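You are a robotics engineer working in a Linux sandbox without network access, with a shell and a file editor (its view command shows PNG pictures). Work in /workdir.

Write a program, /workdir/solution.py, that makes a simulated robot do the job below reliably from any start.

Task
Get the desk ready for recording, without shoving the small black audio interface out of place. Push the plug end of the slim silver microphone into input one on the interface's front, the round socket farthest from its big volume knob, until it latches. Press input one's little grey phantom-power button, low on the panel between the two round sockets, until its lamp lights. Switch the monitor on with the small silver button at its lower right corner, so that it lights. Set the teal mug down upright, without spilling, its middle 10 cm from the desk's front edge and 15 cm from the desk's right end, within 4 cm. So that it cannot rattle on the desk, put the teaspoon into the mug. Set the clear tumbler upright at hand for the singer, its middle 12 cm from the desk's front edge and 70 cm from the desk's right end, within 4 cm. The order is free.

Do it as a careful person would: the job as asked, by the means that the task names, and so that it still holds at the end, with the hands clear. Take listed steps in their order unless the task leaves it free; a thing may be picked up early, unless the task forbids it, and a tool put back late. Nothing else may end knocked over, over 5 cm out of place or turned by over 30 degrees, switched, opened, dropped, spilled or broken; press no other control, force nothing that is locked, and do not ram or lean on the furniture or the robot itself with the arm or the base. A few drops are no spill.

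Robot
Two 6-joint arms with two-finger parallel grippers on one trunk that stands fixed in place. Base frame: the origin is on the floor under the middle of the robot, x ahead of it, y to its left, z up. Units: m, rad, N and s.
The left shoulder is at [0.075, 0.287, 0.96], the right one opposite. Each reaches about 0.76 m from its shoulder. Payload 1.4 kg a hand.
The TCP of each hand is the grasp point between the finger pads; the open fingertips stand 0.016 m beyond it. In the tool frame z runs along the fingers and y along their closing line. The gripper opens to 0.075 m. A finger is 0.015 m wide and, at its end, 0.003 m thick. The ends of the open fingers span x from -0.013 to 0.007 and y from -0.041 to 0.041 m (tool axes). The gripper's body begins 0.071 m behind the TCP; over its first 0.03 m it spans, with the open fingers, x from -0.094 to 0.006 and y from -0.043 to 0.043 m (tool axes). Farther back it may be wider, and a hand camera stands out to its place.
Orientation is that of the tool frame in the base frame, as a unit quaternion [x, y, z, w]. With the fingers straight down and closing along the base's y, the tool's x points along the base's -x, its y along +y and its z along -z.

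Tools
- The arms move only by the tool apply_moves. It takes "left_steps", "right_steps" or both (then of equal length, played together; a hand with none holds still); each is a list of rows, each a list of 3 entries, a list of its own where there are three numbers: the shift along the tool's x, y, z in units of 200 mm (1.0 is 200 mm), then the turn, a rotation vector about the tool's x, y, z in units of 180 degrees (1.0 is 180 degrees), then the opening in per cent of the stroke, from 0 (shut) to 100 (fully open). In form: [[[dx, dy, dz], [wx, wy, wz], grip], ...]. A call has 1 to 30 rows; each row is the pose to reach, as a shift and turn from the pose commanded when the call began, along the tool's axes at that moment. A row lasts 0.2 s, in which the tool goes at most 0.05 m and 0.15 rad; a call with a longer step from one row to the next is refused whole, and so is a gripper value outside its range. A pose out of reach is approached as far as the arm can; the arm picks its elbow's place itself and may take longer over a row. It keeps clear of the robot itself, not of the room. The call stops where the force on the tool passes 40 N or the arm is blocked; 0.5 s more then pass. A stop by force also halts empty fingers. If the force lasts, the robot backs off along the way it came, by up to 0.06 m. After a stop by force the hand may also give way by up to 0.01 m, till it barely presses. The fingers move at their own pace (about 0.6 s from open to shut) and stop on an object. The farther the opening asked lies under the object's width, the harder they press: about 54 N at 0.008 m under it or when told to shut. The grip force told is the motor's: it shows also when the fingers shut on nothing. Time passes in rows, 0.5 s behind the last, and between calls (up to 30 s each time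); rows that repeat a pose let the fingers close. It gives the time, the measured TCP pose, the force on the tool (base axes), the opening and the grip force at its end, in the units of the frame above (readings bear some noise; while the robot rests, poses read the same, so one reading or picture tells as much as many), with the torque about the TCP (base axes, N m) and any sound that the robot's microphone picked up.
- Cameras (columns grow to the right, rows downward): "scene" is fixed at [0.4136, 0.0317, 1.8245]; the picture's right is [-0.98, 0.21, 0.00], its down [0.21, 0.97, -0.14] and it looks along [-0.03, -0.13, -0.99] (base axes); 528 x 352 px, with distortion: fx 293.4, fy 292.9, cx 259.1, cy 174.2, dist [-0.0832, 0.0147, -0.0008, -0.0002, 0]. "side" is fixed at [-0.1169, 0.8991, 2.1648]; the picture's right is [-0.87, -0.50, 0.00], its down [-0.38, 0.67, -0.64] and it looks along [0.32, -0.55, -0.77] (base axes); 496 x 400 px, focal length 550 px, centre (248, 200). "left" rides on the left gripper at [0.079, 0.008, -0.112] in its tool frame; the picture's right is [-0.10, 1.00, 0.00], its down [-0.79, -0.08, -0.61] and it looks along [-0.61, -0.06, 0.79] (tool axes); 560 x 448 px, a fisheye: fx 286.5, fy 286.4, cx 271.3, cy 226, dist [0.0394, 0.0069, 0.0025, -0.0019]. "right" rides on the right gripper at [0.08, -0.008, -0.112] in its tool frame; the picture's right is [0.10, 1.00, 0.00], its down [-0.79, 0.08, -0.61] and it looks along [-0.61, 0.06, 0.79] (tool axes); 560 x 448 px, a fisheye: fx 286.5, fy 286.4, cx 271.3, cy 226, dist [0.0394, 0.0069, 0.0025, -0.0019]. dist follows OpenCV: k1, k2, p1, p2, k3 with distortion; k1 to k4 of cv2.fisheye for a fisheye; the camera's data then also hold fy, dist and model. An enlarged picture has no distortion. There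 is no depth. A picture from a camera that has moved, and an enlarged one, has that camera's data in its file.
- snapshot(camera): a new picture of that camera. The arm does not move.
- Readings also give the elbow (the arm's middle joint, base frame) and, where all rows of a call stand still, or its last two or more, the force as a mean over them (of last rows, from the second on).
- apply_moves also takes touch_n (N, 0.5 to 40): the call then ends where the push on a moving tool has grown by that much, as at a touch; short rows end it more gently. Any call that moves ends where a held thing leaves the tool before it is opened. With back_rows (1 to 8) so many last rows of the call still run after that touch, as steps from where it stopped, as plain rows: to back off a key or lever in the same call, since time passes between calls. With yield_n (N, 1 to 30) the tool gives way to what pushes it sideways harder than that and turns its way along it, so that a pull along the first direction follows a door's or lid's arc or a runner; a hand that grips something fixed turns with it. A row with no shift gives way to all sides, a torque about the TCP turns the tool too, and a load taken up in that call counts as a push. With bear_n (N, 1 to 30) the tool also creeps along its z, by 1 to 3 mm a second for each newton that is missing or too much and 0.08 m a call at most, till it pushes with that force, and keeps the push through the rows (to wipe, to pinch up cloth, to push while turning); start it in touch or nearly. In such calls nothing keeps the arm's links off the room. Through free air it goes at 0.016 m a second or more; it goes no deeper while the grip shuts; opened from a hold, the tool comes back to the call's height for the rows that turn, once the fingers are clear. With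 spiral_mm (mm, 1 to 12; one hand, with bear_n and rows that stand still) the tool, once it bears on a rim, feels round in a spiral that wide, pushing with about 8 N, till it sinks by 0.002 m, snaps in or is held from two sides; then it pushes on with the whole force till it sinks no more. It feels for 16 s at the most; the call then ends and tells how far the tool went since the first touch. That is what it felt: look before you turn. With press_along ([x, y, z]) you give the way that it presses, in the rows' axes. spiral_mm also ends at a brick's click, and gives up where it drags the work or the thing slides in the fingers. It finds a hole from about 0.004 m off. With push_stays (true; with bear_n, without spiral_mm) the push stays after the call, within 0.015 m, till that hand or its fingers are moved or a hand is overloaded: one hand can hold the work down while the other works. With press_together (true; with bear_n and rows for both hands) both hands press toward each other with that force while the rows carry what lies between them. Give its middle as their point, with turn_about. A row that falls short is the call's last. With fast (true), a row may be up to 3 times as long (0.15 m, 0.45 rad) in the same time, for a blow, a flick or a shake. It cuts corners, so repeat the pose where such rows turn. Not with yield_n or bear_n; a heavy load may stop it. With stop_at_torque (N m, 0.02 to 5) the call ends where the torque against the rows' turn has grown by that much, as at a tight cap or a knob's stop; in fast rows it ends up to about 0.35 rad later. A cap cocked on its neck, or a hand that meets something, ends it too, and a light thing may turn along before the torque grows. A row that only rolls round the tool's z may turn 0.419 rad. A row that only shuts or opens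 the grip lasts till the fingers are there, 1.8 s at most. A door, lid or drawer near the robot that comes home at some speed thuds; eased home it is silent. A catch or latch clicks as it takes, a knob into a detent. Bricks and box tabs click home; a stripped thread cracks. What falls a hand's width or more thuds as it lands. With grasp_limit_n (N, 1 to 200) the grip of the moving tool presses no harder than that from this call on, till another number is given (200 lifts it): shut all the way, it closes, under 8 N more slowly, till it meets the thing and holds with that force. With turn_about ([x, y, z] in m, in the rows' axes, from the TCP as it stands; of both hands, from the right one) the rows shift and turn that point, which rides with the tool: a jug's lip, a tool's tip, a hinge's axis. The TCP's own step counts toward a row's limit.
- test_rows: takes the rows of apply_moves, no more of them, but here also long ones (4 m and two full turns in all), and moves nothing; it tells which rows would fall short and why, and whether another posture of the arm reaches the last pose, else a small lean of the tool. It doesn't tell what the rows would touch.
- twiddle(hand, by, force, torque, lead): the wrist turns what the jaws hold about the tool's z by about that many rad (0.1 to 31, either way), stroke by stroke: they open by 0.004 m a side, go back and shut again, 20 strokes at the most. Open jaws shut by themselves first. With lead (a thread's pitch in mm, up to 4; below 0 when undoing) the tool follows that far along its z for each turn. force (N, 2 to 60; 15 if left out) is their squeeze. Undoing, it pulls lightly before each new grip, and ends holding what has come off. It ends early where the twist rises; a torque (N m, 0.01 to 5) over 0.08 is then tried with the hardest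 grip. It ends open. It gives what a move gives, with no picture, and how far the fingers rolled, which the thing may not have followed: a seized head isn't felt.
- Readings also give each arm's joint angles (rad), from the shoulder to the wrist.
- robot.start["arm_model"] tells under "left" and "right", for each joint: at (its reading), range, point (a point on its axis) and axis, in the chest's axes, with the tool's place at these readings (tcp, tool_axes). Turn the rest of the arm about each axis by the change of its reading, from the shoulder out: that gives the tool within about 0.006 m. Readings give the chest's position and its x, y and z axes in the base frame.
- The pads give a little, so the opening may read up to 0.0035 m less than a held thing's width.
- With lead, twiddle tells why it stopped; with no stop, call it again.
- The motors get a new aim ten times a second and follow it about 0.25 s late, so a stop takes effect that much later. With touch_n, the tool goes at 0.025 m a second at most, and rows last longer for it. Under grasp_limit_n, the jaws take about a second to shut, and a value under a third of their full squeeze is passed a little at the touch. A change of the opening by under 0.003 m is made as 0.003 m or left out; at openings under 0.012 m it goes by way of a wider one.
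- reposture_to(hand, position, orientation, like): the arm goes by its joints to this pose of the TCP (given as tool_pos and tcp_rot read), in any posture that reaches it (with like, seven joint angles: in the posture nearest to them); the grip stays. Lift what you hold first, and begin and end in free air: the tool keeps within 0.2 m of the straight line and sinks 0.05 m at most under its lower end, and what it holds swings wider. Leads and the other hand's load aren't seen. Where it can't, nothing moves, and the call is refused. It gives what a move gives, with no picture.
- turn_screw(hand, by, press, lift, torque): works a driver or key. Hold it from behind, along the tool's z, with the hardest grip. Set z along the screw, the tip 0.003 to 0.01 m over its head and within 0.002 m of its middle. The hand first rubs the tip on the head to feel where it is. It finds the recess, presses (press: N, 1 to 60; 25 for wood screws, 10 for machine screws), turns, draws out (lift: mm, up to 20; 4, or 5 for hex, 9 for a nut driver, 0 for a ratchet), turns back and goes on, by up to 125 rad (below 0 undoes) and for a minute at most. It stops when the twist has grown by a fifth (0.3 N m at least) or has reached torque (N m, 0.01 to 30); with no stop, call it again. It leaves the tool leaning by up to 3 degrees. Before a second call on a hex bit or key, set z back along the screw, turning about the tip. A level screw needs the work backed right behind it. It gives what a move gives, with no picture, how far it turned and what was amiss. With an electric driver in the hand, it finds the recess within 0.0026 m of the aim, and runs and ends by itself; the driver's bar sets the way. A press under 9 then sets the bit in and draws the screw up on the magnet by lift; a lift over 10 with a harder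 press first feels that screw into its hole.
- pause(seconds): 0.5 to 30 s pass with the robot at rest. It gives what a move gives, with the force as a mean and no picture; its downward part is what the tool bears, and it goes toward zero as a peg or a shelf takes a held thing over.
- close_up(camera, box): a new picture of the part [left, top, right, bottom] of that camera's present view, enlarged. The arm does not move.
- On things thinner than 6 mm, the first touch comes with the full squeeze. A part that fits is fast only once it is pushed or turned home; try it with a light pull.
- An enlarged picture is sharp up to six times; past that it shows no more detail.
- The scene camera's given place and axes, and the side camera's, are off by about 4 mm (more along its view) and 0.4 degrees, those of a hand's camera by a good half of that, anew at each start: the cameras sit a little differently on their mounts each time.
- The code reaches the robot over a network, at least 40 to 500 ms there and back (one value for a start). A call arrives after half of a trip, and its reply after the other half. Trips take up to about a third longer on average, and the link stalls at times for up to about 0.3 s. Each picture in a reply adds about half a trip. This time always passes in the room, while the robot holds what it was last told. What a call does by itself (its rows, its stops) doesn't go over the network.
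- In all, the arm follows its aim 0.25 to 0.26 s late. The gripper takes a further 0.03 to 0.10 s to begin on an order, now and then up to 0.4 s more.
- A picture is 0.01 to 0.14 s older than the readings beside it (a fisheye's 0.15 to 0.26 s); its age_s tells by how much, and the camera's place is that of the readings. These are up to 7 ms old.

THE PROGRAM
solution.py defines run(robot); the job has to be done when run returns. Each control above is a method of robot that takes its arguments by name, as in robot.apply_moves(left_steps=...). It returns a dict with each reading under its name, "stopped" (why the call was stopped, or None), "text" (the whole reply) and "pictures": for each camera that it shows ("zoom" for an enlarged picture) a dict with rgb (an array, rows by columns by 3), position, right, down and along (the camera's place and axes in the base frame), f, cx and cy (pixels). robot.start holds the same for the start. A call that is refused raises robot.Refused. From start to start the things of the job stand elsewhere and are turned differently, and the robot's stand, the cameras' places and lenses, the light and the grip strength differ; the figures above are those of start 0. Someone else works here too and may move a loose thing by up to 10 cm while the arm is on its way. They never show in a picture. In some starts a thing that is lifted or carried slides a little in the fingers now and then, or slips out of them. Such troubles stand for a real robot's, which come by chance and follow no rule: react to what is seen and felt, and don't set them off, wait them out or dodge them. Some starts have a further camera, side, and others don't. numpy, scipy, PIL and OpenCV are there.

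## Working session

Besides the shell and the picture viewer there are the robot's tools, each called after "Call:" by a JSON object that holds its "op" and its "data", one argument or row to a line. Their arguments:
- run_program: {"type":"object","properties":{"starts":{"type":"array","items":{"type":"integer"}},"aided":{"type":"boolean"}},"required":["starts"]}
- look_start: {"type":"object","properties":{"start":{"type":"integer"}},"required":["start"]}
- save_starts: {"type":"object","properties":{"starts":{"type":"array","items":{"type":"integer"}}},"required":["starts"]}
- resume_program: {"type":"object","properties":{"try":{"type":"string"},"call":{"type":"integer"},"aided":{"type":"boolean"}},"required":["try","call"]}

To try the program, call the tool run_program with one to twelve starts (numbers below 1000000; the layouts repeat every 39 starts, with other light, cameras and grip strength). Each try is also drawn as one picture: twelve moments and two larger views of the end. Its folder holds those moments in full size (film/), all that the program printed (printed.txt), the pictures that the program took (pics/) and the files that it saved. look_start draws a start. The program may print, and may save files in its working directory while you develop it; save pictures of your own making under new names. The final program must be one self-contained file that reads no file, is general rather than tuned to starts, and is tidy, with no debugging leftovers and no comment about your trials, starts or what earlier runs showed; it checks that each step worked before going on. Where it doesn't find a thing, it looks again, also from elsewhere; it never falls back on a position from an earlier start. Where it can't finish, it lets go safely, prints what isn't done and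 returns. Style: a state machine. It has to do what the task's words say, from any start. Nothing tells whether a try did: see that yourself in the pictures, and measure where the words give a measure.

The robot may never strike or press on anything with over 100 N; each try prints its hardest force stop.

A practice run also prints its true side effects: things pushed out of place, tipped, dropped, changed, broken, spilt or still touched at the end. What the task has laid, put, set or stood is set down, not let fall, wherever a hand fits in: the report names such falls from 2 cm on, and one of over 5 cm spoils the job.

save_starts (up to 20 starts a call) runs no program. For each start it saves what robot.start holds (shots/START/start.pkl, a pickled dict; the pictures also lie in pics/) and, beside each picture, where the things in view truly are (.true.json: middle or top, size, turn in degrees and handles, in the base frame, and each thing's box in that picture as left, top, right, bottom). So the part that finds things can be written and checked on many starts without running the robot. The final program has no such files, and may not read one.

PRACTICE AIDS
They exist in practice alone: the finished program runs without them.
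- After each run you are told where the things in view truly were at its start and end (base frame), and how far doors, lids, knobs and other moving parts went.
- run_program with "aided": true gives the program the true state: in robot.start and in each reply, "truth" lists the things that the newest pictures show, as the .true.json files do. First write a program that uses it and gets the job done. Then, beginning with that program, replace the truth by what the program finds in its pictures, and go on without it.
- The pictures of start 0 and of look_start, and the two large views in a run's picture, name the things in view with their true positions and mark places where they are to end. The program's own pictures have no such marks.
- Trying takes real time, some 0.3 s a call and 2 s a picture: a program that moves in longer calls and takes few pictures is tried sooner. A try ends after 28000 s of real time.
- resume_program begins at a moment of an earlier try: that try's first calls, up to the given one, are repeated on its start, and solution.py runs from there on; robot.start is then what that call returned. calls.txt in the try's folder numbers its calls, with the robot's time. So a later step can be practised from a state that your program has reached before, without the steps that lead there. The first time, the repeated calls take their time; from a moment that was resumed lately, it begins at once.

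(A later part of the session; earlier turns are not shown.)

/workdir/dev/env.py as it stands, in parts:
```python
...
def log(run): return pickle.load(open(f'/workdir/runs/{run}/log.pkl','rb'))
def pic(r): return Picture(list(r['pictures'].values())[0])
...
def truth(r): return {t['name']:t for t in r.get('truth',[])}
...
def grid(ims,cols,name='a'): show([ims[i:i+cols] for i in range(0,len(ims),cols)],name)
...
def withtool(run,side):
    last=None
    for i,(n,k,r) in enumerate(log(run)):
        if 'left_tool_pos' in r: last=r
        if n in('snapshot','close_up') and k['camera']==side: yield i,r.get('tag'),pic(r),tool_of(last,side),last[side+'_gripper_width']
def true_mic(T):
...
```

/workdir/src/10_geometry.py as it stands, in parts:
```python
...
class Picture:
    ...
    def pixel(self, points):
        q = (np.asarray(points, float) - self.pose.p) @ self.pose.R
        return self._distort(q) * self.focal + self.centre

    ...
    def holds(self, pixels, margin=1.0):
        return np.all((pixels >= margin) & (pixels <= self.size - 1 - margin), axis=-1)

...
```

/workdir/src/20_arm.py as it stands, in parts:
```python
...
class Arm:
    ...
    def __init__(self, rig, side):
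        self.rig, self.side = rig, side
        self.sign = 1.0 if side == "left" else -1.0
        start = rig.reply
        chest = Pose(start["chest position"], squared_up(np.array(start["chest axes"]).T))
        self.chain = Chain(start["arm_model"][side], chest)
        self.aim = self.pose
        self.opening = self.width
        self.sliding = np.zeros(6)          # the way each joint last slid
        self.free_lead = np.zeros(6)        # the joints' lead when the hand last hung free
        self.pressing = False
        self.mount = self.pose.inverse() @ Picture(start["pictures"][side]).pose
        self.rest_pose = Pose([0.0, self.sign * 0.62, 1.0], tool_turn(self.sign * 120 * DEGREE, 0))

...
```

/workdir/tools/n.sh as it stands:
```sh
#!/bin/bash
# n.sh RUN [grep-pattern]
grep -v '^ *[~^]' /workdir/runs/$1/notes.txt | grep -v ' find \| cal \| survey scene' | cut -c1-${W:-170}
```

View /workdir/runs/032_start1/film.png

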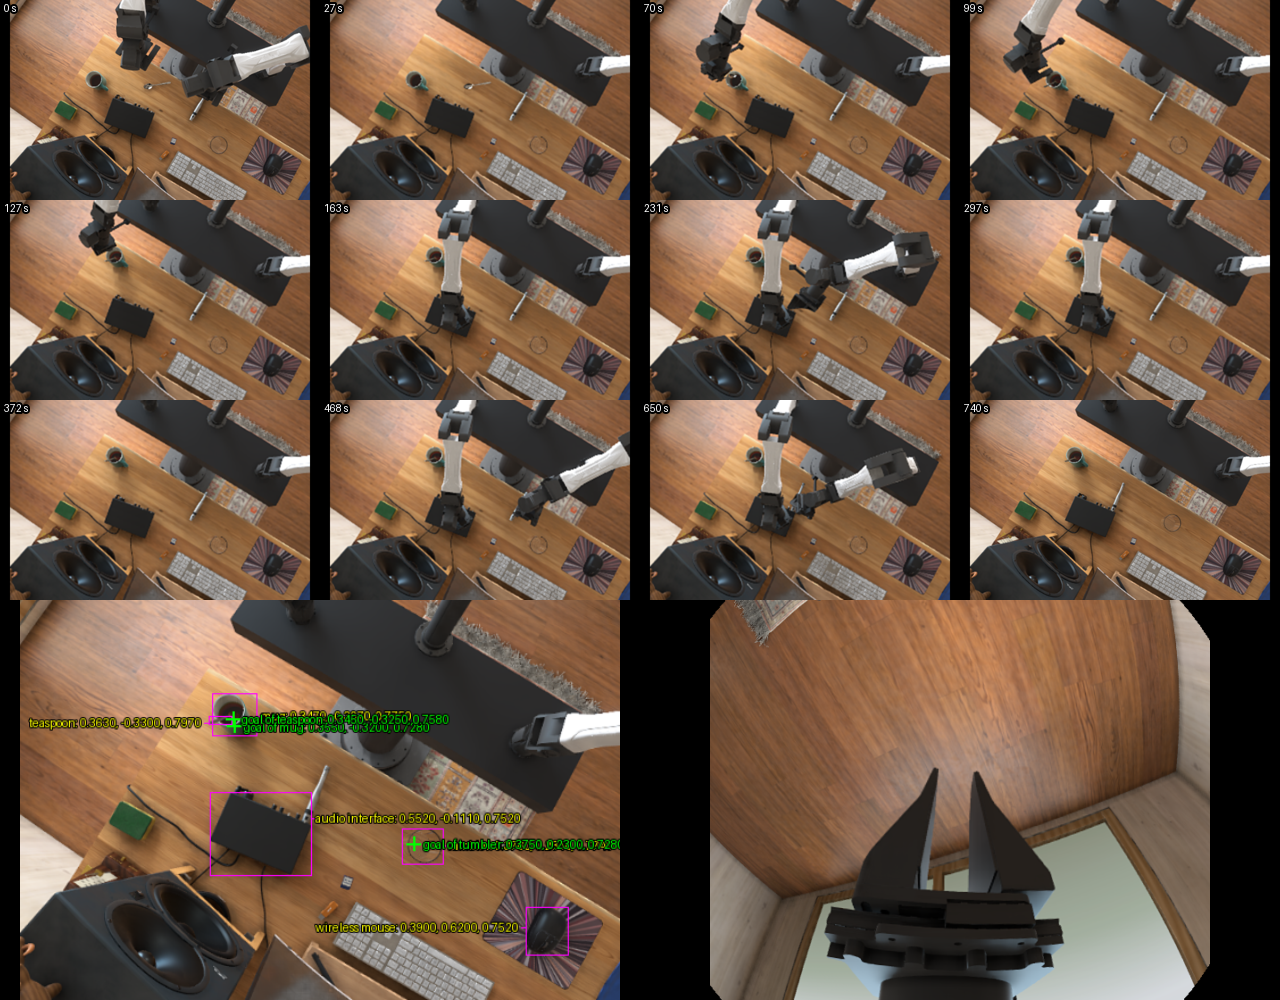

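```bash
cd /workdir && tools/n.sh 032_start9 | grep -v '== \(look\|choose\|recover\)' | head -150
```

```text
#0 t0 == prepare
#18 t23 corner scene [ 0.206 -0.428  0.728]y0 err [ 0.8 -7.7]
#22 t23 == put_spoon_in_mug
#32 t51 touch [ 0.3 -2.6 4.1] [-0.9 0.4 -3.6]
#36 t56 held teaspoon 0.375 [-0.639 0.245 -1.215] [3. 2. 1.] 0.0046
#56 t82 == put_spoon_in_mug
#66 t107 touch [12.6 -0.3 0.2] [ -9.1 -18.5  3.1]
#69 t112 SETBACK the teaspoon is not in the hand
#79 t125 == put_spoon_in_mug
#88 t146 touch [-0.2 -2.6 8.7] [ 2.5 -8.7 -9.3]
#92 t151 held teaspoon 0.417 [-5.1 0.2 -3.3] [ 5. -2. 1.] 0.0052
#126 t175 survey side teaspoon None
#131 t197 survey right teaspoon None
#137 t216 survey left teaspoon [ 0.263 -0.149  0.735]y-77 err [ 9.6 -35.6] -5
#140 t224 == put_spoon_in_mug
#145 t238 SETBACK the right arm stopped early: out of reach
#171 t251 survey side teaspoon None
#176 t274 survey right teaspoon None
#182 t292 survey left teaspoon [ 0.264 -0.153  0.735]y-77 err [ 10.7 -39.9] -5
#185 t301 == put_spoon_in_mug
#190 t314 SETBACK the right arm stopped early: out of reach
#215 t328 survey side teaspoon None
#220 t350 survey right teaspoon None
#226 t368 survey left teaspoon [ 0.263 -0.15   0.735]y-77 err [ 9.9 -36.9] -5
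#229 t377 == set_mug
#236 t391 pinch [-0.595 -0.815 0.15 ] [-10.4  3.2 -7.6]
#238 t393 held mug 0.864 [-1.5 -0.4 1.5] [-3. 3. -0.] 0.0061
#243 t404 held mug 0.872 [0.247 0.334 0.157] [ 0. -0. -0.] 0.0061
#245 t409 down [-3.3 -0.7 1.6]
#270 t423 survey side teaspoon None
#275 t444 survey right teaspoon None
#281 t462 survey left teaspoon [ 0.261 -0.141  0.735]y-77 err [ 8. -28.1] -5
#284 t471 == switch_phantom_on
#284 t471 == fetch_microphone
#287 t478 mic [ 2.3 0.9 -1.8] [ 7.6 -2.7 -1.5]
#289 t482 mic [-0.826 1.133 -0.955] [ 7.8 -2.7 -1.6]
#293 t488 held microphone 0.788 [ 1.4 -2.6 -2.8] [ 1. -1. -0.] 0.0186
#328 t514 survey side teaspoon None
#333 t535 survey right teaspoon None
#339 t554 survey left teaspoon [ 0.262 -0.144  0.735]y-77 err [ 8.8 -31.3] -5
#342 t563 == switch_phantom_on
#356 t586 touch [4.1 1. 1.6]
#359 t593 hold [-4.5 1.9 -7.3]
#364 t604 gap [ 8.6 4.3 14.6]
#366 t606 gap [ 0.3 -0.9 10.5]
#369 t612 press 0 [-2.4 -1.4 1.3] 
#370 t614   ! click, click  ['glide', 'aim_joints', 'lean', 'press']
#370 t614 press 0.7 [-2.8 -2.2 -0.7] click, click
#373 t617 pic  <box [0.5, -0.054, 0.762] y-85.0 t90>
#373 t617 == switch_phantom_on
#379 t625 gap [ 5.6 2.3 16.3]
#381 t627 gap [-1.4 -2.8 10.7]
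#384 t633 press 0 [0.9 2.3 0.5] 
#385 t635 press 0.7 [ 1.5 2.9 -1. ] 
#386 t636 press 1.4 [ 1.4 2.9 -1.4] 
#387 t638 press 2 [ 1.2 3.1 -1.6] 
#388 t640 press 2.6 [ 1.  2.9 -2.1] 
#389 t642 press 3.2 [ 0.9 3.1 -2.4] 
#390 t643 press 4 [ 0.6 3.3 -2.6] 
#392 t647   !  stopped in row 4 (right hand): the force on the tool passed its limit at 40 N (the readings are from after the stop); the commanded pose is now the measure
#392 t647 SETBACK the left arm stopped early: stopped in row 4 (right hand): the force on the tool passed its limit at 40 N (the readings are from after the stop); the co
#421 t670 survey side teaspoon None
#426 t693 survey right teaspoon None
#432 t712 survey left teaspoon [ 0.263 -0.149  0.735]y-77 err [ 9.9 -36.3] -5
#435 t721 == switch_phantom_on
#453 t750 touch [ 5.8  2.8 -10.7]
#456 t756 hold [ 4.8  0. -12.8]
#461 t767 gap [ 8.6 5.5 15. ]
#463 t769 gap [ 0.4 -0.4 10.3]
#466 t775   ! click  ['glide', 'aim_joints', 'lean', 'press']
#466 t775 press 0 [-0.29 -0.899 0.926] click
#469 t778 pic  <box [0.502, -0.056, 0.751] y-88.0 t90>
#469 t778 == plug_in
#473 t787 mic [2.3 1.5 6. ] [ 7.7 -2.2 -0.3]
#475 t791 mic [-0.8 2.2 6.2] [ 8.4 -2.9 -0.2]
#479 t797 held microphone 0.835 [-1.234 -1.125 -0.4 ] [ 0. -1. 0.] 0.0183
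#481 t801 plug [-6.  3.3 26.3] [3. 2. 0.] 0.824 <box [0.502, -0.055, 0.751] y-88.0 t90>
#483 t803 plug [ 2.2 -2.2 20.1] [ 1. 0. -0.] 0.89 <box [0.502, -0.055, 0.751] y-88.0 t90>
#485 t805 plug [2.7 3.5 7.2] [-1. -0. -0.] 0.883 <box [0.502, -0.055, 0.751] y-88.0 t90>
#489 t811 plug [ 1.4 -1.9 -2.4] [ 1. 1. -0.] 0.897 <box [0.502, -0.055, 0.751] y-88.0 t90>
#494 t819 plug [ 0.6 -3.1 -7.9] [-0. -2. 1.] 0.885 <box [0.502, -0.055, 0.751] y-88.0 t90>
#495 t822 push 4
#496 t823 push 5
#497 t825 push 6
#498 t825 plug [ 0.4 -1.3 -8. ] [-0. -1. 2.] 0.827 <box [0.505, -0.054, 0.751] y-90.0 t90>
#499 t827 push 7
#500 t827 plug [ -0.5 -1.2 -16.6] [ 0. -0. 1.] 0.799 <box [0.506, -0.054, 0.751] y-90.0 t90>
#501 t832   ! snap  ['glide', 'aim_joints', 'lean', 'push']
#502 t832 plug [ 0.3 -2.3 -19.6] [ 0. -0. 1.] 0.795 <box [0.506, -0.054, 0.751] y-90.0 t90>
#506 t838 pic  <mic [0.372, 0.035, 0.751] y-90.0 t90> <box [0.506, -0.054, 0.751] y-90.0 t90>
#535 t866 survey side teaspoon None
#540 t887 survey right teaspoon None
#546 t906 survey left teaspoon [ 0.263 -0.149  0.735]y-77 err [ 9.6 -35.7] -5
#549 t914 == set_tumbler
#556 t928 pinch [1.9 1.1 1.4] [1.6 8. 3.9]
#558 t930 held tumbler 0.458 [-3.7 -3.8 3.2] [-1. 1. 0.] 0.0052
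#563 t939 held tumbler 0.567 [-1. -0.8 3.7] [ 0. -5. -0.] 0.0052
#565 t944 down [0.1 0.1 3.9]
#590 t956 survey side teaspoon None
#595 t978 survey right teaspoon None
#601 t996 survey left teaspoon [ 0.264 -0.155  0.735]y-76 err [ 11.3 -41.9] -4
#604 t1005 == switch_monitor_on
#607 t1012 bezel [462.4 552.2 166.4] [ -0.5 -2.1 -13.4]
#609 t1016 bezel [463.1 559.4 161.7] [ 0.1 -3. -13.9]
#609 t1016 lamp [ 86.3 85. 108. ] [225.3 205.8 199.2]
#611 t1019 gap [-0.3 6. 19.2]
#613 t1021 gap [-0.7 0.3 10. ]
#616 t1027   ! click  ['glide', 'aim_joints', 'lean', 'press']
#616 t1027 press 0 [-2.8 0.5 0.3] click
#617 t1028   ! click  ['glide', 'aim_joints', 'lean', 'press']
#619 t1030 SETBACK the monitor's button is not in sight
#642 t1040 survey side teaspoon None
#647 t1062 survey right teaspoon None
#653 t1081 survey left teaspoon [ 0.263 -0.152  0.735]y-77 err [ 10.2 -38.9] -5
#656 t1090 == switch_monitor_on
#659 t1097 bezel [451.9 554.1 166.6] [ 0.2 -1.1 -4.2]
#661 t1100 bezel [455.7 559.7 160.9] [-0.5 -3.4 -3.8]
#661 t1100 lamp [200.7 190.7 192.3] [186.1 170.4 166.6]
#662 t1102 lamp [200.7 190.7 192.3] [186.1 170.4 166.6]
#684 t1112 survey side teaspoon None
#689 t1133 survey right teaspoon None
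#695 t1151 survey left teaspoon [ 0.262 -0.146  0.735]y-77 err [ 9.1 -33.1] -5
#698 t1160 == finish
#698 t1160 end real 1.54e+03 cpu 131
```

```bash
cd /workdir && cat > /tmp/a.py <<'E'
exec(open('dev/env.py').read())
L=log('032_start1')
n,k,r=L[108]; print(r['text'][:900]); print(r['by'])
for run in ('032_start1','032_start9'):
    last=None
    for i,(n,k,r) in enumerate(log(run)):
        T=truth(r)
        if 'headphone plug' in T:
            t=T['headphone plug']; s=(tuple(t['centre']),t.get('yaw'),t.get('tilt'),t.get('size'))
            if last is None or np.abs(np.array(s[0])-last[0]).max()>0.002 or s[1:3]!=last[1:3]: print(run,i,s); last=s
n,k,r=log('032_start9')[145]; print(r['text'][:600]); print(r['by'])
E
python3 /tmp/a.py | cut -c1-700 | head -60
```

```text
time: 172.1
left_tool_pos: [0.4418, -0.0491, 0.9348]
left_tcp_rot: [-0.548, 0.65, -0.39, 0.354]
left_wrist_force: [1.9, -1.2, -0.4]
left_moment: [0.04, 0.03, -0.08]
left_gripper_width: 0.055
left_gripper_force: 0.1
left_joint angles: [0.869, 0.361, 0.0, 2.114, -0.312, 2.215, 1.918]
left_elbow: [0.1333, 0.213, 1.207]
left hand out of reach, approached as far as the arm can: row 29 (row 29: the arm would meet the other arm; short by 0.015 m and 0.035 rad)
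right_tool_pos: [0.5202, -0.0595, 0.7922]
right_tcp_rot: [-0.501, 0.827, 0.138, 0.217]
right_wrist_force: [-1.8, -1.2, 15.5]
right_moment: [0.01, 0.05, -0.07]
right_gripper_width: 0.0
right_gripper_force: 37.8
right_joint angles: [0.426, 0.881, 0.0, 1.346, 0.497, 1.25, -0.595]
right_elbow: [0.2639, -0.2081, 1.128]
left joints allow a turn about the tool's z of: [0.0, 0.0]
chest position: [-0.0003, 0.0, 0.96]
chest axes: [[1.0, 0.0, 0.0003
['call', 'play', 'glide', 'travel', 'press_phantom', 'switch_phantom_on', 'run', 'main']
032_start1 0 ((0.515, -0.217, 0.755), -79.0, 79, [0.01, 0.03, 0.046])
032_start1 103 ((0.515, -0.217, 0.755), -79.0, 80, [0.01, 0.03, 0.046])
032_start1 104 ((0.515, -0.217, 0.755), -79.0, 79, [0.01, 0.03, 0.046])
032_start1 105 ((0.514, -0.216, 0.756), -79.0, 83, [0.01, 0.03, 0.046])
032_start1 106 ((0.511, -0.215, 0.757), -79.0, 87, [0.01, 0.03, 0.046])
032_start1 109 ((0.511, -0.215, 0.756), -79.0, 86, [0.01, 0.03, 0.046])
032_start1 112 ((0.511, -0.215, 0.758), -79.0, 87, [0.01, 0.03, 0.046])
032_start1 113 ((0.516, -0.217, 0.755), -79.0, 79, [0.01, 0.03, 0.046])
032_start1 135 ((0.514, -0.216, 0.756), -79.0, 82, [0.01, 0.03, 0.046])
032_start1 136 ((0.511, -0.215, 0.757), -79.0, 87, [0.01, 0.03, 0.046])
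032_start1 143 ((0.516, -0.217, 0.755), -79.0, 79, [0.01, 0.03, 0.046])
032_start1 165 ((0.514, -0.216, 0.756), -79.0, 83, [0.01, 0.03, 0.046])
032_start1 166 ((0.511, -0.215, 0.757), -79.0, 87, [0.01, 0.03, 0.046])
032_start1 173 ((0.516, -0.217, 0.755), -79.0, 79, [0.01, 0.03, 0.046])
032_start1 195 ((0.515, -0.216, 0.755), -79.0, 81, [0.01, 0.03, 0.046])
032_start1 196 ((0.511, -0.215, 0.757), -79.0, 87, [0.01, 0.03, 0.046])
032_start1 201 ((0.511, -0.215, 0.756), -79.0, 86, [0.01, 0.03, 0.046])
032_start1 202 ((0.511, -0.215, 0.757), -79.0, 87, [0.01, 0.03, 0.046])
032_start1 203 ((0.516, -0.217, 0.755), -79.0, 79, [0.01, 0.03, 0.046])
032_start1 225 ((0.513, -0.215, 0.756), -79.0, 83, [0.01, 0.03, 0.046])
032_start1 226 ((0.511, -0.215, 0.757), -79.0, 87, [0.01, 0.03, 0.046])
032_start1 228 ((0.512, -0.215, 0.756), -79.0, 86, [0.01, 0.03, 0.046])
032_start1 232 ((0.511, -0.214, 0.758), -79.0, 87, [0.01, 0.03, 0.046])
032_start1 233 ((0.515, -0.216, 0.755), -79.0, 79, [0.01, 0.03, 0.046])
032_start1 255 ((0.514, -0.216, 0.756), -79.0, 83, [0.01, 0.03, 0.046])
032_start1 256 ((0.511, -0.215, 0.757), -79.0, 87, [0.01, 0.03, 0.046])
032_start1 258 ((0.511, -0.215, 0.756), -79.0, 86, [0.01, 0.03, 0.046])
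032_start1 312 ((0.511, -0.214, 0.756), -79.0, 87, [0.01, 0.03, 0.046])
032_start1 318 ((0.512, -0.212, 0.758), -78.0, 87, [0.01, 0.03, 0.046])
032_start1 319 ((0.516, -0.215, 0.755), -79.0, 79, [0.01, 0.03, 0.046])
032_start1 340 ((0.516, -0.215, 0.755), -80.0, 79, [0.01, 0.03, 0.046])
032_start1 341 ((0.515, -0.214, 0.755), -79.0, 81, [0.01, 0.03, 0.046])
032_start1 342 ((0.512, -0.213, 0.757), -79.0, 87, [0.01, 0.03, 0.046])
032_start1 369 ((0.508, -0.207, 0.743), -83.0, 87, [0.01, 0.03, 0.046])
032_start1 371 ((0.503, -0.208, 0.741), -81.0, 89, [0.01, 0.03, 0.046])
032_start1 372 ((0.503, -0.208, 0.741), -82.0, 89, [0.01, 0.03, 0.046])
032_start9 0 ((0.452, -0.158, 0.755), -84.0, 78, [0.01, 0.03, 0.046])
032_start9 355 ((0.452, -0.158, 0.755), -84.0, 79, [0.01, 0.03, 0.046])
```

```bash
cd /workdir && python3 tools/pics.py 3 420 032_start9:366,373,381,463,469,506
```

```text
6
```

View /workdir/view/a.png

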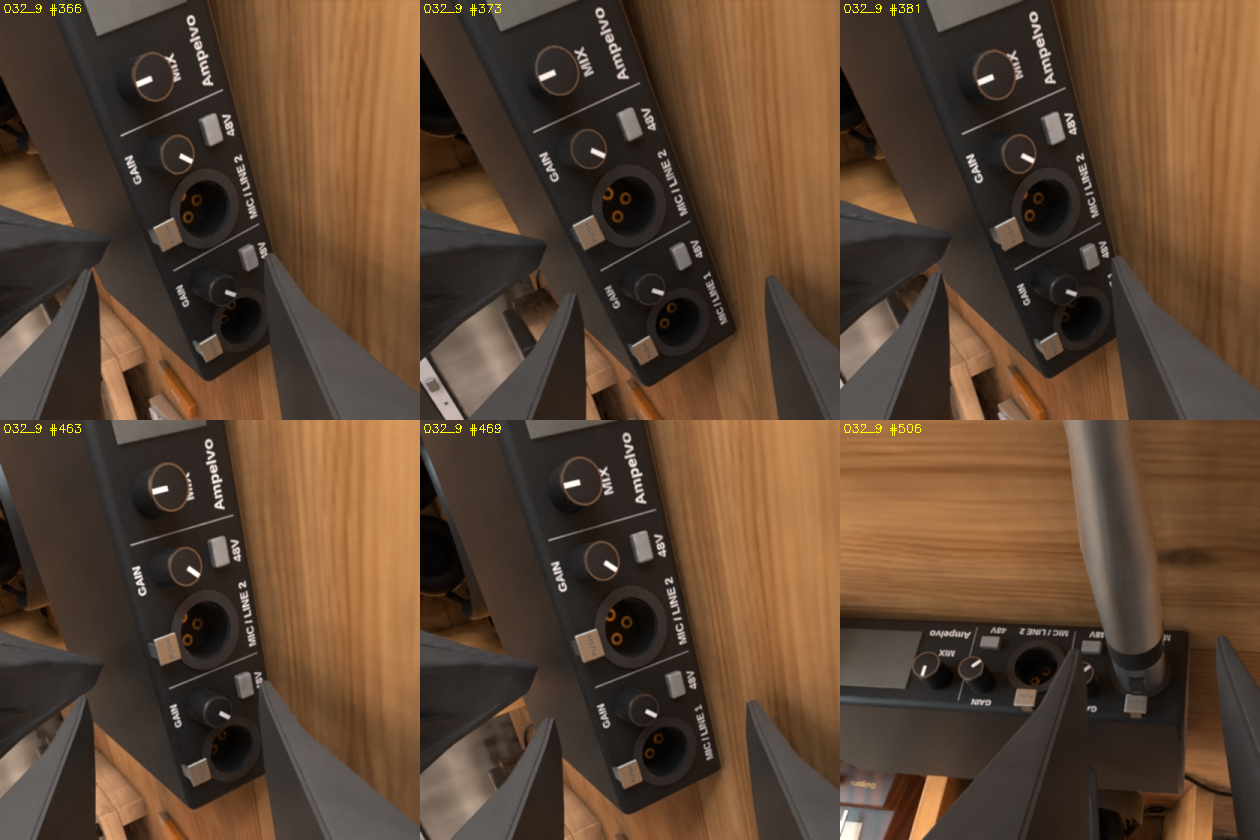

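```bash
cd /workdir && cat > /tmp/a.py <<'E'
exec(open('dev/env.py').read())
L=log('032_start9')
names=set()
for i,(n,k,r) in enumerate(L):
    names|=set(truth(r))
print(names)
for i in list(range(366,374))+list(range(382,394))+list(range(463,470))+list(range(613,620)):
    T=truth(L[i][2])
    print(i,L[i][0][:5],L[i][2].get('heard'),[(n[:22],{a:b for a,b in t.items() if a in('value','slid','now','at','slid_to','q','position')} or t) for n,t in T.items() if 'one phantom' in n or 'monitor power' in n or 'one 48' in n])
E
python3 /tmp/a.py | cut -c1-1500 | head -12; python3 tools/pics.py 4 300 032_start9:609,613,619,661 032_start1:416,418
```

```text
{'usb stick', 'keypad two key', 'input two release tab', 'metronome stop slide', 'keypad equals key', 'louder key', 'keypad minus key', 'memory card', 'enter key', 'condenser microphone', 'input two phantom power button', 'monitor power button', 'teaspoon', 'monitor mix knob', 'audio interface', 'keypad nine key', 'sponge', 'keypad six key', 'headphone cord', 'right mouse button', 'keypad three key', 'right speaker power switch', 'tumbler', 'left mouse button', 'input one release tab', 'right ctrl key', 'keypad one key', 'left key', 'mouse pad', 'keypad eight key', 'headphone plug', 'keypad star key', 'desk front', 'up key', 'right key', 'main volume knob', 'input two gain knob', 'audio cable', 'input one gain knob', 'mug', 'clear key', 'metronome pendulum', 'keypad point key', 'metronome weight', 'sleep key', 'down key', 'input one phantom power button', 'headphone volume knob', 'scroll wheel', 'wireless mouse', 'keypad zero key'}
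366 close None [('input one phantom powe', {'now': -0.0})]
367 apply None [('input one phantom powe', {'now': -0.0})]
368 apply None [('input one phantom powe', {'now': -0.0})]
369 apply None [('input one phantom powe', {'now': 0.0})]
370 apply click, click [('input one phantom powe', {'now': 0.0015})]
371 apply None [('input one phantom powe', {'now': -0.0})]
372 apply None [('input one phantom powe', {'now': -0.0})]
373 close None [('input one phantom powe', {'now': -0.0}), ('monitor power button', {'now': -0.0})]
382 apply None [('input one phantom powe', {'now': -0.0})]
383 apply None [('input one phantom powe', {'now': -0.0})]
384 apply None [('input one phantom powe', {'now': -0.0})]
8
```

View /workdir/view/a.png

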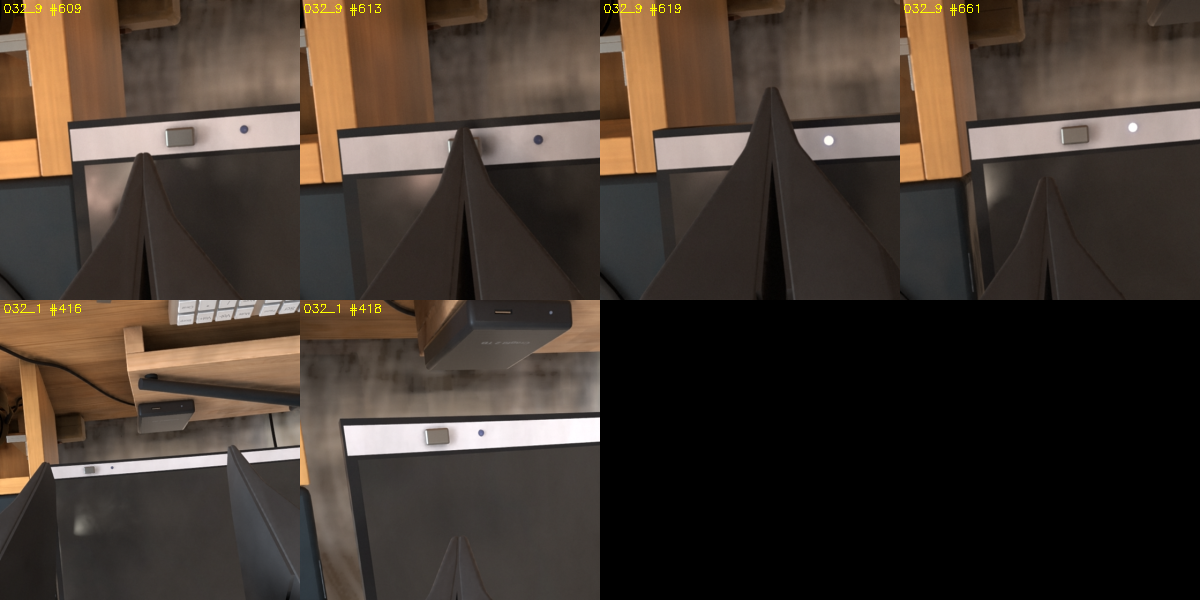

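```bash
cd /workdir && cat > /tmp/a.py <<'E'
exec(open('dev/env.py').read())
L=log('032_start9')
for i in list(range(386,394))+list(range(463,470))+list(range(613,620)):
    T=truth(L[i][2])
    print(i,L[i][2].get('heard'),[(n[:9],t['now']) for n,t in T.items() if 'one phantom' in n or 'monitor power' in n],end='; ')
print()
print(truth(L[370][2])['input one phantom power button'])
print(truth(L[616][2])['monitor power button'])
print(truth(L[0][2])['headphone plug'])
for run in ('032_start9','030_start0','029_start2'):
    last=None
    for i,(n,k,r) in enumerate(log(run)):
        T=truth(r)
        if 'headphone plug' in T and 'audio interface' in T:
            t=T['headphone plug']; s=(tuple(t['centre']),t.get('yaw'),t.get('tilt'),T['audio interface']['centre'],T['audio interface']['yaw'],T['audio interface']['tilt'])
            if last is None or np.abs(np.array(s[0])-last[0]).max()>0.003: print(run,i,s); last=s
last=None
for i,(n,k,r) in enumerate(L[:140]):
    T=truth(r)
    if 'teaspoon' in T:
        t=T['teaspoon']; s=(tuple(t['centre']),t.get('yaw'),t.get('tilt'))
        if last is None or np.abs(np.array(s[0])-last[0]).max()>0.003 or s[1:]!=last[1:]: print(i,r['by'][3:6] if 'by' in r else '',s); last=s
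E
python3 /tmp/a.py | cut -c1-900; python3 tools/pics.py 4 300 032_start9:look_in_hand,pick_spoon,first 032_start9:26,28,36,60,62,83,85,92,102
```

```text
386 None [('input one', -0.0)]; 387 None [('input one', -0.0)]; 388 None [('input one', 0.0)]; 389 None [('input one', 0.0)]; 390 None [('input one', 0.0)]; 391 None [('input one', -0.0)]; 392 None [('input one', -0.0)]; 393 None [('input one', -0.0)]; 463 None [('input one', -0.0)]; 464 None [('input one', -0.0)]; 465 None [('input one', 0.0)]; 466 click [('input one', 0.0009)]; 467 None [('input one', -0.0)]; 468 None [('input one', -0.0)]; 469 None [('input one', -0.0)]; 613 None [('monitor p', -0.0)]; 614 None [('monitor p', -0.0)]; 615 None [('monitor p', -0.0)]; 616 click [('monitor p', 0.0015)]; 617 click [('monitor p', 0.0011)]; 618 None [('monitor p', -0.0)]; 619 None []; 
{'name': 'input one phantom power button', 'centre': [0.43, 0.005, 0.745], 'handles': [[0.428, 0.005, 0.745]], 'moves': 'slides', 'axis': [1.0, 0.1, 0.0], 'now': 0.0015, 'shut_open': [0.0, 0.002]}
{'name': 'monitor power button', 'centre': [0.673, 0.135, 0.868], 'handles': [[0.671, 0.135, 0.868]], 'moves': 'slides', 'axis': [1.0, 0.0, 0.0], 'now': 0.0015, 'shut_open': [0.0, 0.002]}
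{'name': 'headphone plug', 'centre': [0.452, -0.158, 0.755], 'size': [0.01, 0.03, 0.046], 'yaw': -84.0, 'tilt': 78, 'foot_top_z': [0.736, 0.774]}
032_start9 0 ((0.452, -0.158, 0.755), -84.0, 78, [0.505, -0.057, 0.761], -84.0, 81)
032_start9 358 ((0.448, -0.156, 0.757), -85.0, 87, [0.5, -0.054, 0.763], -85.0, 90)
032_start9 392 ((0.446, -0.163, 0.742), -87.0, 90, [0.502, -0.056, 0.751], -88.0, 90)
032_start9 497 ((0.446, -0.16, 0.742), -89.0, 90, [0.505, -0.054, 0.751], -90.0, 90)
030_start0 0 ((0.502, -0.158, 0.755), -84.0, 78, [0.555, -0.057, 0.761], -84.0, 81)
030_start0 37 ((0.499, -0.156, 0.757), -84.0, 85, [0.551, -0.054, 0.763], -84.0, 88)
030_start0 84 ((0.495, -0.162, 0.742), -86.0, 90, [0.548, -0.054, 0.751], -86.0, 90)
029_start2 0 ((0.552, -0.208, 0.755), -84.0, 78, [0.605, -0.107, 0.761], -84.0, 81)
0  ((0.271, -0.189, 0.735), -33.0, 0)
34 ['pick_spoon', 'turn_spoon', 'put_spoon_in_mug'] ((0.268, -0.195, 0.735), -30.0, 15)
35 ['pick_spoon', 'turn_spoon', 'put_spoon_in_mug'] ((0.263, -0.197, 0.752), -30.0, 15)
37 ['follow', 'turn_spoon', 'put_spoon_in_mug'] ((0.267, -0.167, 0.755), -73.0, 18)
38 ['step_to', 'lay_down', 'turn_spoon'] ((0.26, -0.168, 0.747), -73.0, 17)
39 ['touch_down', 'lay_down', 'turn_spoon'] ((0.26, -0.168, 0.744), -73.0, 17)
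40 ['touch_down', 'lay_down', 'turn_spoon'] ((0.26, -0.169, 0.741), -73.0, 17)
41 ['touch_down', 'lay_down', 'turn_spoon'] ((0.261, -0.168, 0.738), -73.0, 17)
43 ['touch_down', 'lay_down', 'turn_spoon'] ((0.261, -0.168, 0.736), -74.0, 17)
46 ['lay_down', 'turn_spoon', 'put_spoon_in_mug'] ((0.261, -0.167, 0.735), -74.0, 18)
68 ['pick_spoon', 'dip_spoon', 'put_spoon_in_mug'] ((0.253, -0.17, 0.738), -65.0, 92)
69 ['pick_spoon', 'dip_spoon', 'put_spoon_in_mug'] ((0.257, -0.16, 0.752), -65.0, 94)
70 ['travel', 'park', 'clear_away'] ((0.274, -0.143, 0.735), -52.0, 13)
90 ['pick_spoon', 'turn_spoon', 'put_spoon_in_mug'] ((0.266, -0.149, 0.735), -49.0, 19)
91 ['pick_spoon', 'turn_spoon', 'put_spoon_in_mug'] ((0.263, -0.15, 0.75), -49.0, 19)
93 ['follow', 'turn_spoon', 'put_spoon_in_mug'] ((0.267, -0.109, 0.754), -72.0, 21)
94 ['step_to', 'lay_down', 'turn_spoon'] ((0.253, -0.113, 0.744), -72.0, 19)
96 ['touch_down', 'lay_down', 'turn_spoon'] ((0.252, -0.113, 0.739), -72.0, 19)
97 ['touch_down', 'lay_down', 'turn_spoon'] ((0.253, -0.113, 0.737), -72.0, 20)
100 ['lay_down', 'turn_spoon', 'put_spoon_in_mug'] ((0.253, -0.113, 0.735), -72.0, 18)
8
```

View /workdir/view/a.png

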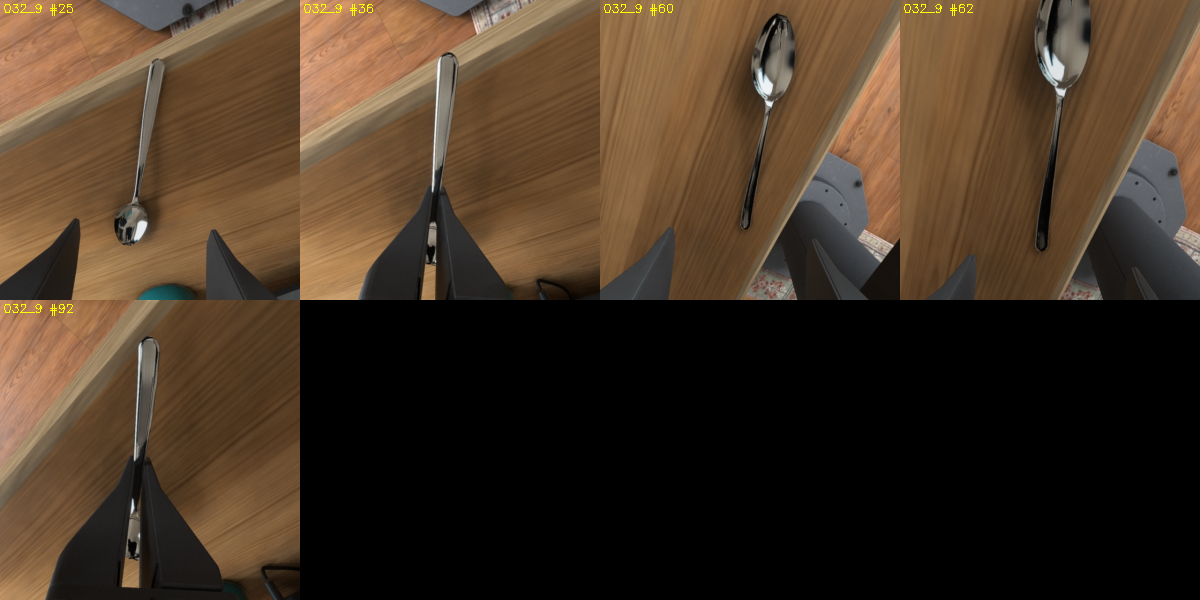

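```bash
cd /workdir && cat > /tmp/a.py <<'E'
exec(open('dev/env.py').read())
L=log('032_start9')
for i in range(56,70):
    n,k,r=L[i]
    if 'right_tool_pos' in r: print(i,r['by'][2:5],r['right_tool_pos'],r['right_joint angles'],r['right_gripper_width'], [l for l in r['text'].split('\n') if 'reach' in l])
print([l for l in L[145][2]['text'].split('\n') if 'reach' in l or 'right_joint' in l or 'right_tool' in l])
m=L[0][2]['arm_model']['right']; print(m['range'])
ims=[]
for i in range(104,126):
    n,k,r=L[i]
    if n=='close_up':
        p=pic(r); im=p.rgb.copy(); q=p.pixel([0.253,-0.113,0.735]); 
        if p.holds(q): cv2.circle(im,tuple(q.astype(int)),25,(0,255,0),1); s=300/max(im.shape[:2]); im=cv2.resize(im,None,fx=s,fy=s,interpolation=cv2.INTER_AREA); cv2.putText(im,f"{i}{k['camera']}",(3,12),0,0.4,(255,255,0)); ims.append(im)
grid(ims[:6],3)
E
python3 /tmp/a.py | cut -c1-300; grep 'survey scene teaspoon' runs/032_start9/notes.txt | head -4
```

```text
57 ['glide', 'travel', 'pick_spoon'] [0.3204, -0.2374, 0.9138] [0.426, 0.272, 0.0, 1.836, 1.178, 1.724, -0.616] 0.0748 []
58 ['glide', 'travel', 'pick_spoon'] [0.2519, -0.135, 0.8963] [0.967, 0.229, 0.0, 1.981, 1.1, 1.765, -0.834] 0.0748 []
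59 ['glide', 'travel', 'pick_spoon'] [0.2517, -0.1329, 0.8286] [0.967, 0.358, 0.0, 2.114, 0.827, 1.756, -0.843] 0.0745 []
61 ['glide', 'step_to', 'pick_spoon'] [0.2429, -0.1368, 0.8111] [0.923, 0.38, 0.0, 2.145, 0.784, 1.658, -0.853] 0.0745 []
63 ['glide', 'step_to', 'pick_spoon'] [0.2494, -0.1665, 0.7508] [0.969, 0.578, 0.0, 2.274, 0.482, 1.885, -0.761] 0.0261 []
64 ['glide', 'step_to', 'pick_spoon'] [0.2481, -0.1655, 0.75] [0.916, 0.569, 0.0, 2.251, 0.52, 1.791, -0.815] 0.0258 []
65 ['glide', 'touch_down', 'pick_spoon'] [0.2481, -0.1653, 0.7498] [0.916, 0.571, 0.0, 2.251, 0.52, 1.791, -0.815] 0.0258 []
66 ['glide', 'touch_down', 'pick_spoon'] [0.2482, -0.1655, 0.7497] [0.916, 0.571, 0.0, 2.251, 0.52, 1.791, -0.815] 0.0261 []
67 ['glide', 'aim_joints', 'lean'] [0.2476, -0.1644, 0.7499] [0.916, 0.571, 0.0, 2.248, 0.525, 1.782, -0.815] 0.0258 []
68 ['grip', 'pick_spoon', 'dip_spoon'] [0.2446, -0.1646, 0.7495] [0.915, 0.569, 0.0, 2.248, 0.532, 1.766, -0.815] 0.0017 []
69 ['glide', 'pick_spoon', 'dip_spoon'] [0.2491, -0.157, 0.7644] [0.913, 0.504, 0.0, 2.244, 0.559, 1.756, -0.82] 0.0017 []
['right_tool_pos: [0.2541, -0.1025, 0.8092]', 'right_joint angles: [1.011, 0.494, 0.0, 2.004, 0.812, 1.752, -0.757]', "right hand out of reach, approached as far as the arm can: row 1 (row 1: the arm would meet the robot's body; short by 0.003 m and 0.0 rad)"]
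[[-2.58309, 3.01942], [-1.53589, 2.05949], [0.0, 0.0], [0.03491, 3.05433], [-1.53589, 1.53589], [0.03491, 3.10669], [-2.05949, 2.05949]]
#21 t23 survey scene teaspoon [ 0.273 -0.198  0.735]y-33 err [ 2. -8.5] 0
#55 t82 survey scene teaspoon [ 0.263 -0.176  0.735]y-75 err [ 1.7 -8.7] -1
#78 t125 survey scene teaspoon [ 0.276 -0.151  0.735]y-51 err [ 1.7 -8.4] 1
#116 t175 survey scene teaspoon None
```

View /workdir/view/a.png

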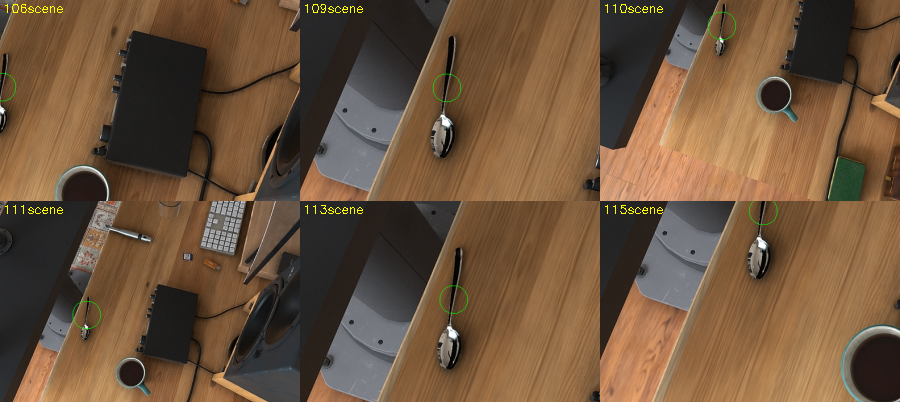

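```bash
cd /workdir && ls runs/032_start1; ls runs | tr '\n' ' '; grep -l -r "pushed out" runs/*/*.txt runs/*/*.json 2>/dev/null | head; cat > /tmp/a.py <<'E'
exec(open('dev/env.py').read())
import os
for d in sorted(glob.glob('runs/01[0-9]*')+glob.glob('runs/00[89]*')+glob.glob('runs/02[0-4]*')):
    if not os.path.exists(d+'/log.pkl'): continue
    try: L=log(d[5:])
    except Exception as e: continue
    P=[truth(r)['headphone plug'] for n,k,r in L if 'headphone plug' in truth(r)]
    if P:
        dd=np.array(P[-1]['centre'])-P[0]['centre']
        if np.linalg.norm(dd)>0.005: print(d[5:],(dd*1e3).round(),round(np.linalg.norm(dd)*1e3,1),P[0]['yaw'],P[-1]['yaw'],P[-1]['tilt'])
E
python3 /tmp/a.py; grep 'find teaspoon\|find the teaspoon' runs/032_start9/notes.txt | sed -n '1,22p' | cut -d' ' -f1,6- | tr '\n' ';'
```

```text
calls.txt
film
film.png
log.pkl
notes.txt
pics
printed.txt
solution.py
003_start5 004_start0 005_start0 005_start3 006_start0 007_start0 007_start11 008_start0 009_start5 010_start0 011_start3 012_start3 013_start0 013_start4 014_start0 015_start0 015_start2 015_start3 015_start4 015_start5 015_start9 016_start0 016_start3 017_start0 018_start0 019_start0 020_start0 021_start0 022_start0 023_start0 024_start0 025_start10 025_start14 025_start17 025_start24 025_start26 025_start27 025_start3 025_start30 025_start33 025_start36 025_start5 025_start6 026_start0 027_start0 028_start0 029_start2 030_start0 031_start9 032_start1 032_start9 008_start0 [ -3.   7. -13.] 15.1 -84.0 -89.0 90
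009_start5 [  0.  -5. -13.] 13.9 -79.0 -81.0 90
010_start0 [ -7.  12. -13.] 19.0 -84.0 -92.0 90
012_start3 [-4.  4.  1.] 5.7 -84.0 -94.0 86
013_start0 [ -4. -18. -13.] 22.6 -84.0 -83.0 87
014_start0 [ -2.  -2. -13.] 13.3 -84.0 -86.0 90
015_start0 [ -7.   4. -13.] 15.3 -84.0 -87.0 90
015_start2 [ -8.  10. -13.] 18.2 -84.0 -90.0 90
015_start3 [ -7.   9. -13.] 17.3 -84.0 -90.0 90
015_start4 [-12.  15. -14.] 23.8 -84.0 -92.0 90
015_start5 [-12.  12. -13.] 21.4 -79.0 -86.0 90
016_start0 [ -7.  42. -11.] 44.0 -84.0 -102.0 89
016_start3 [ -8.  29. -14.] 33.2 -84.0 -100.0 90
017_start0 [-11.  25. -13.] 30.2 -84.0 -99.0 90
018_start0 [0. 8. 0.] 8.0 -92.0 -98.0 90
#21 0 0.733;#25 1 0.942;#27 1 0.908;#55 0 0.625;#60 1 0.7;#62 1 0.794;#78 0 0.775;#82 1 0.7;#84 1 0.783;#109 0 0.483;#113 0 0.467;#114 0 0.191;#115 0 0.367;#116 0 0.167;#118 0 0.242;#122 0 0.35;#123 0 0.258;#124 0 0.342;#125 0 0.35;#126 0 0.292;#137 1 0.625;#144 1 0.625;
```

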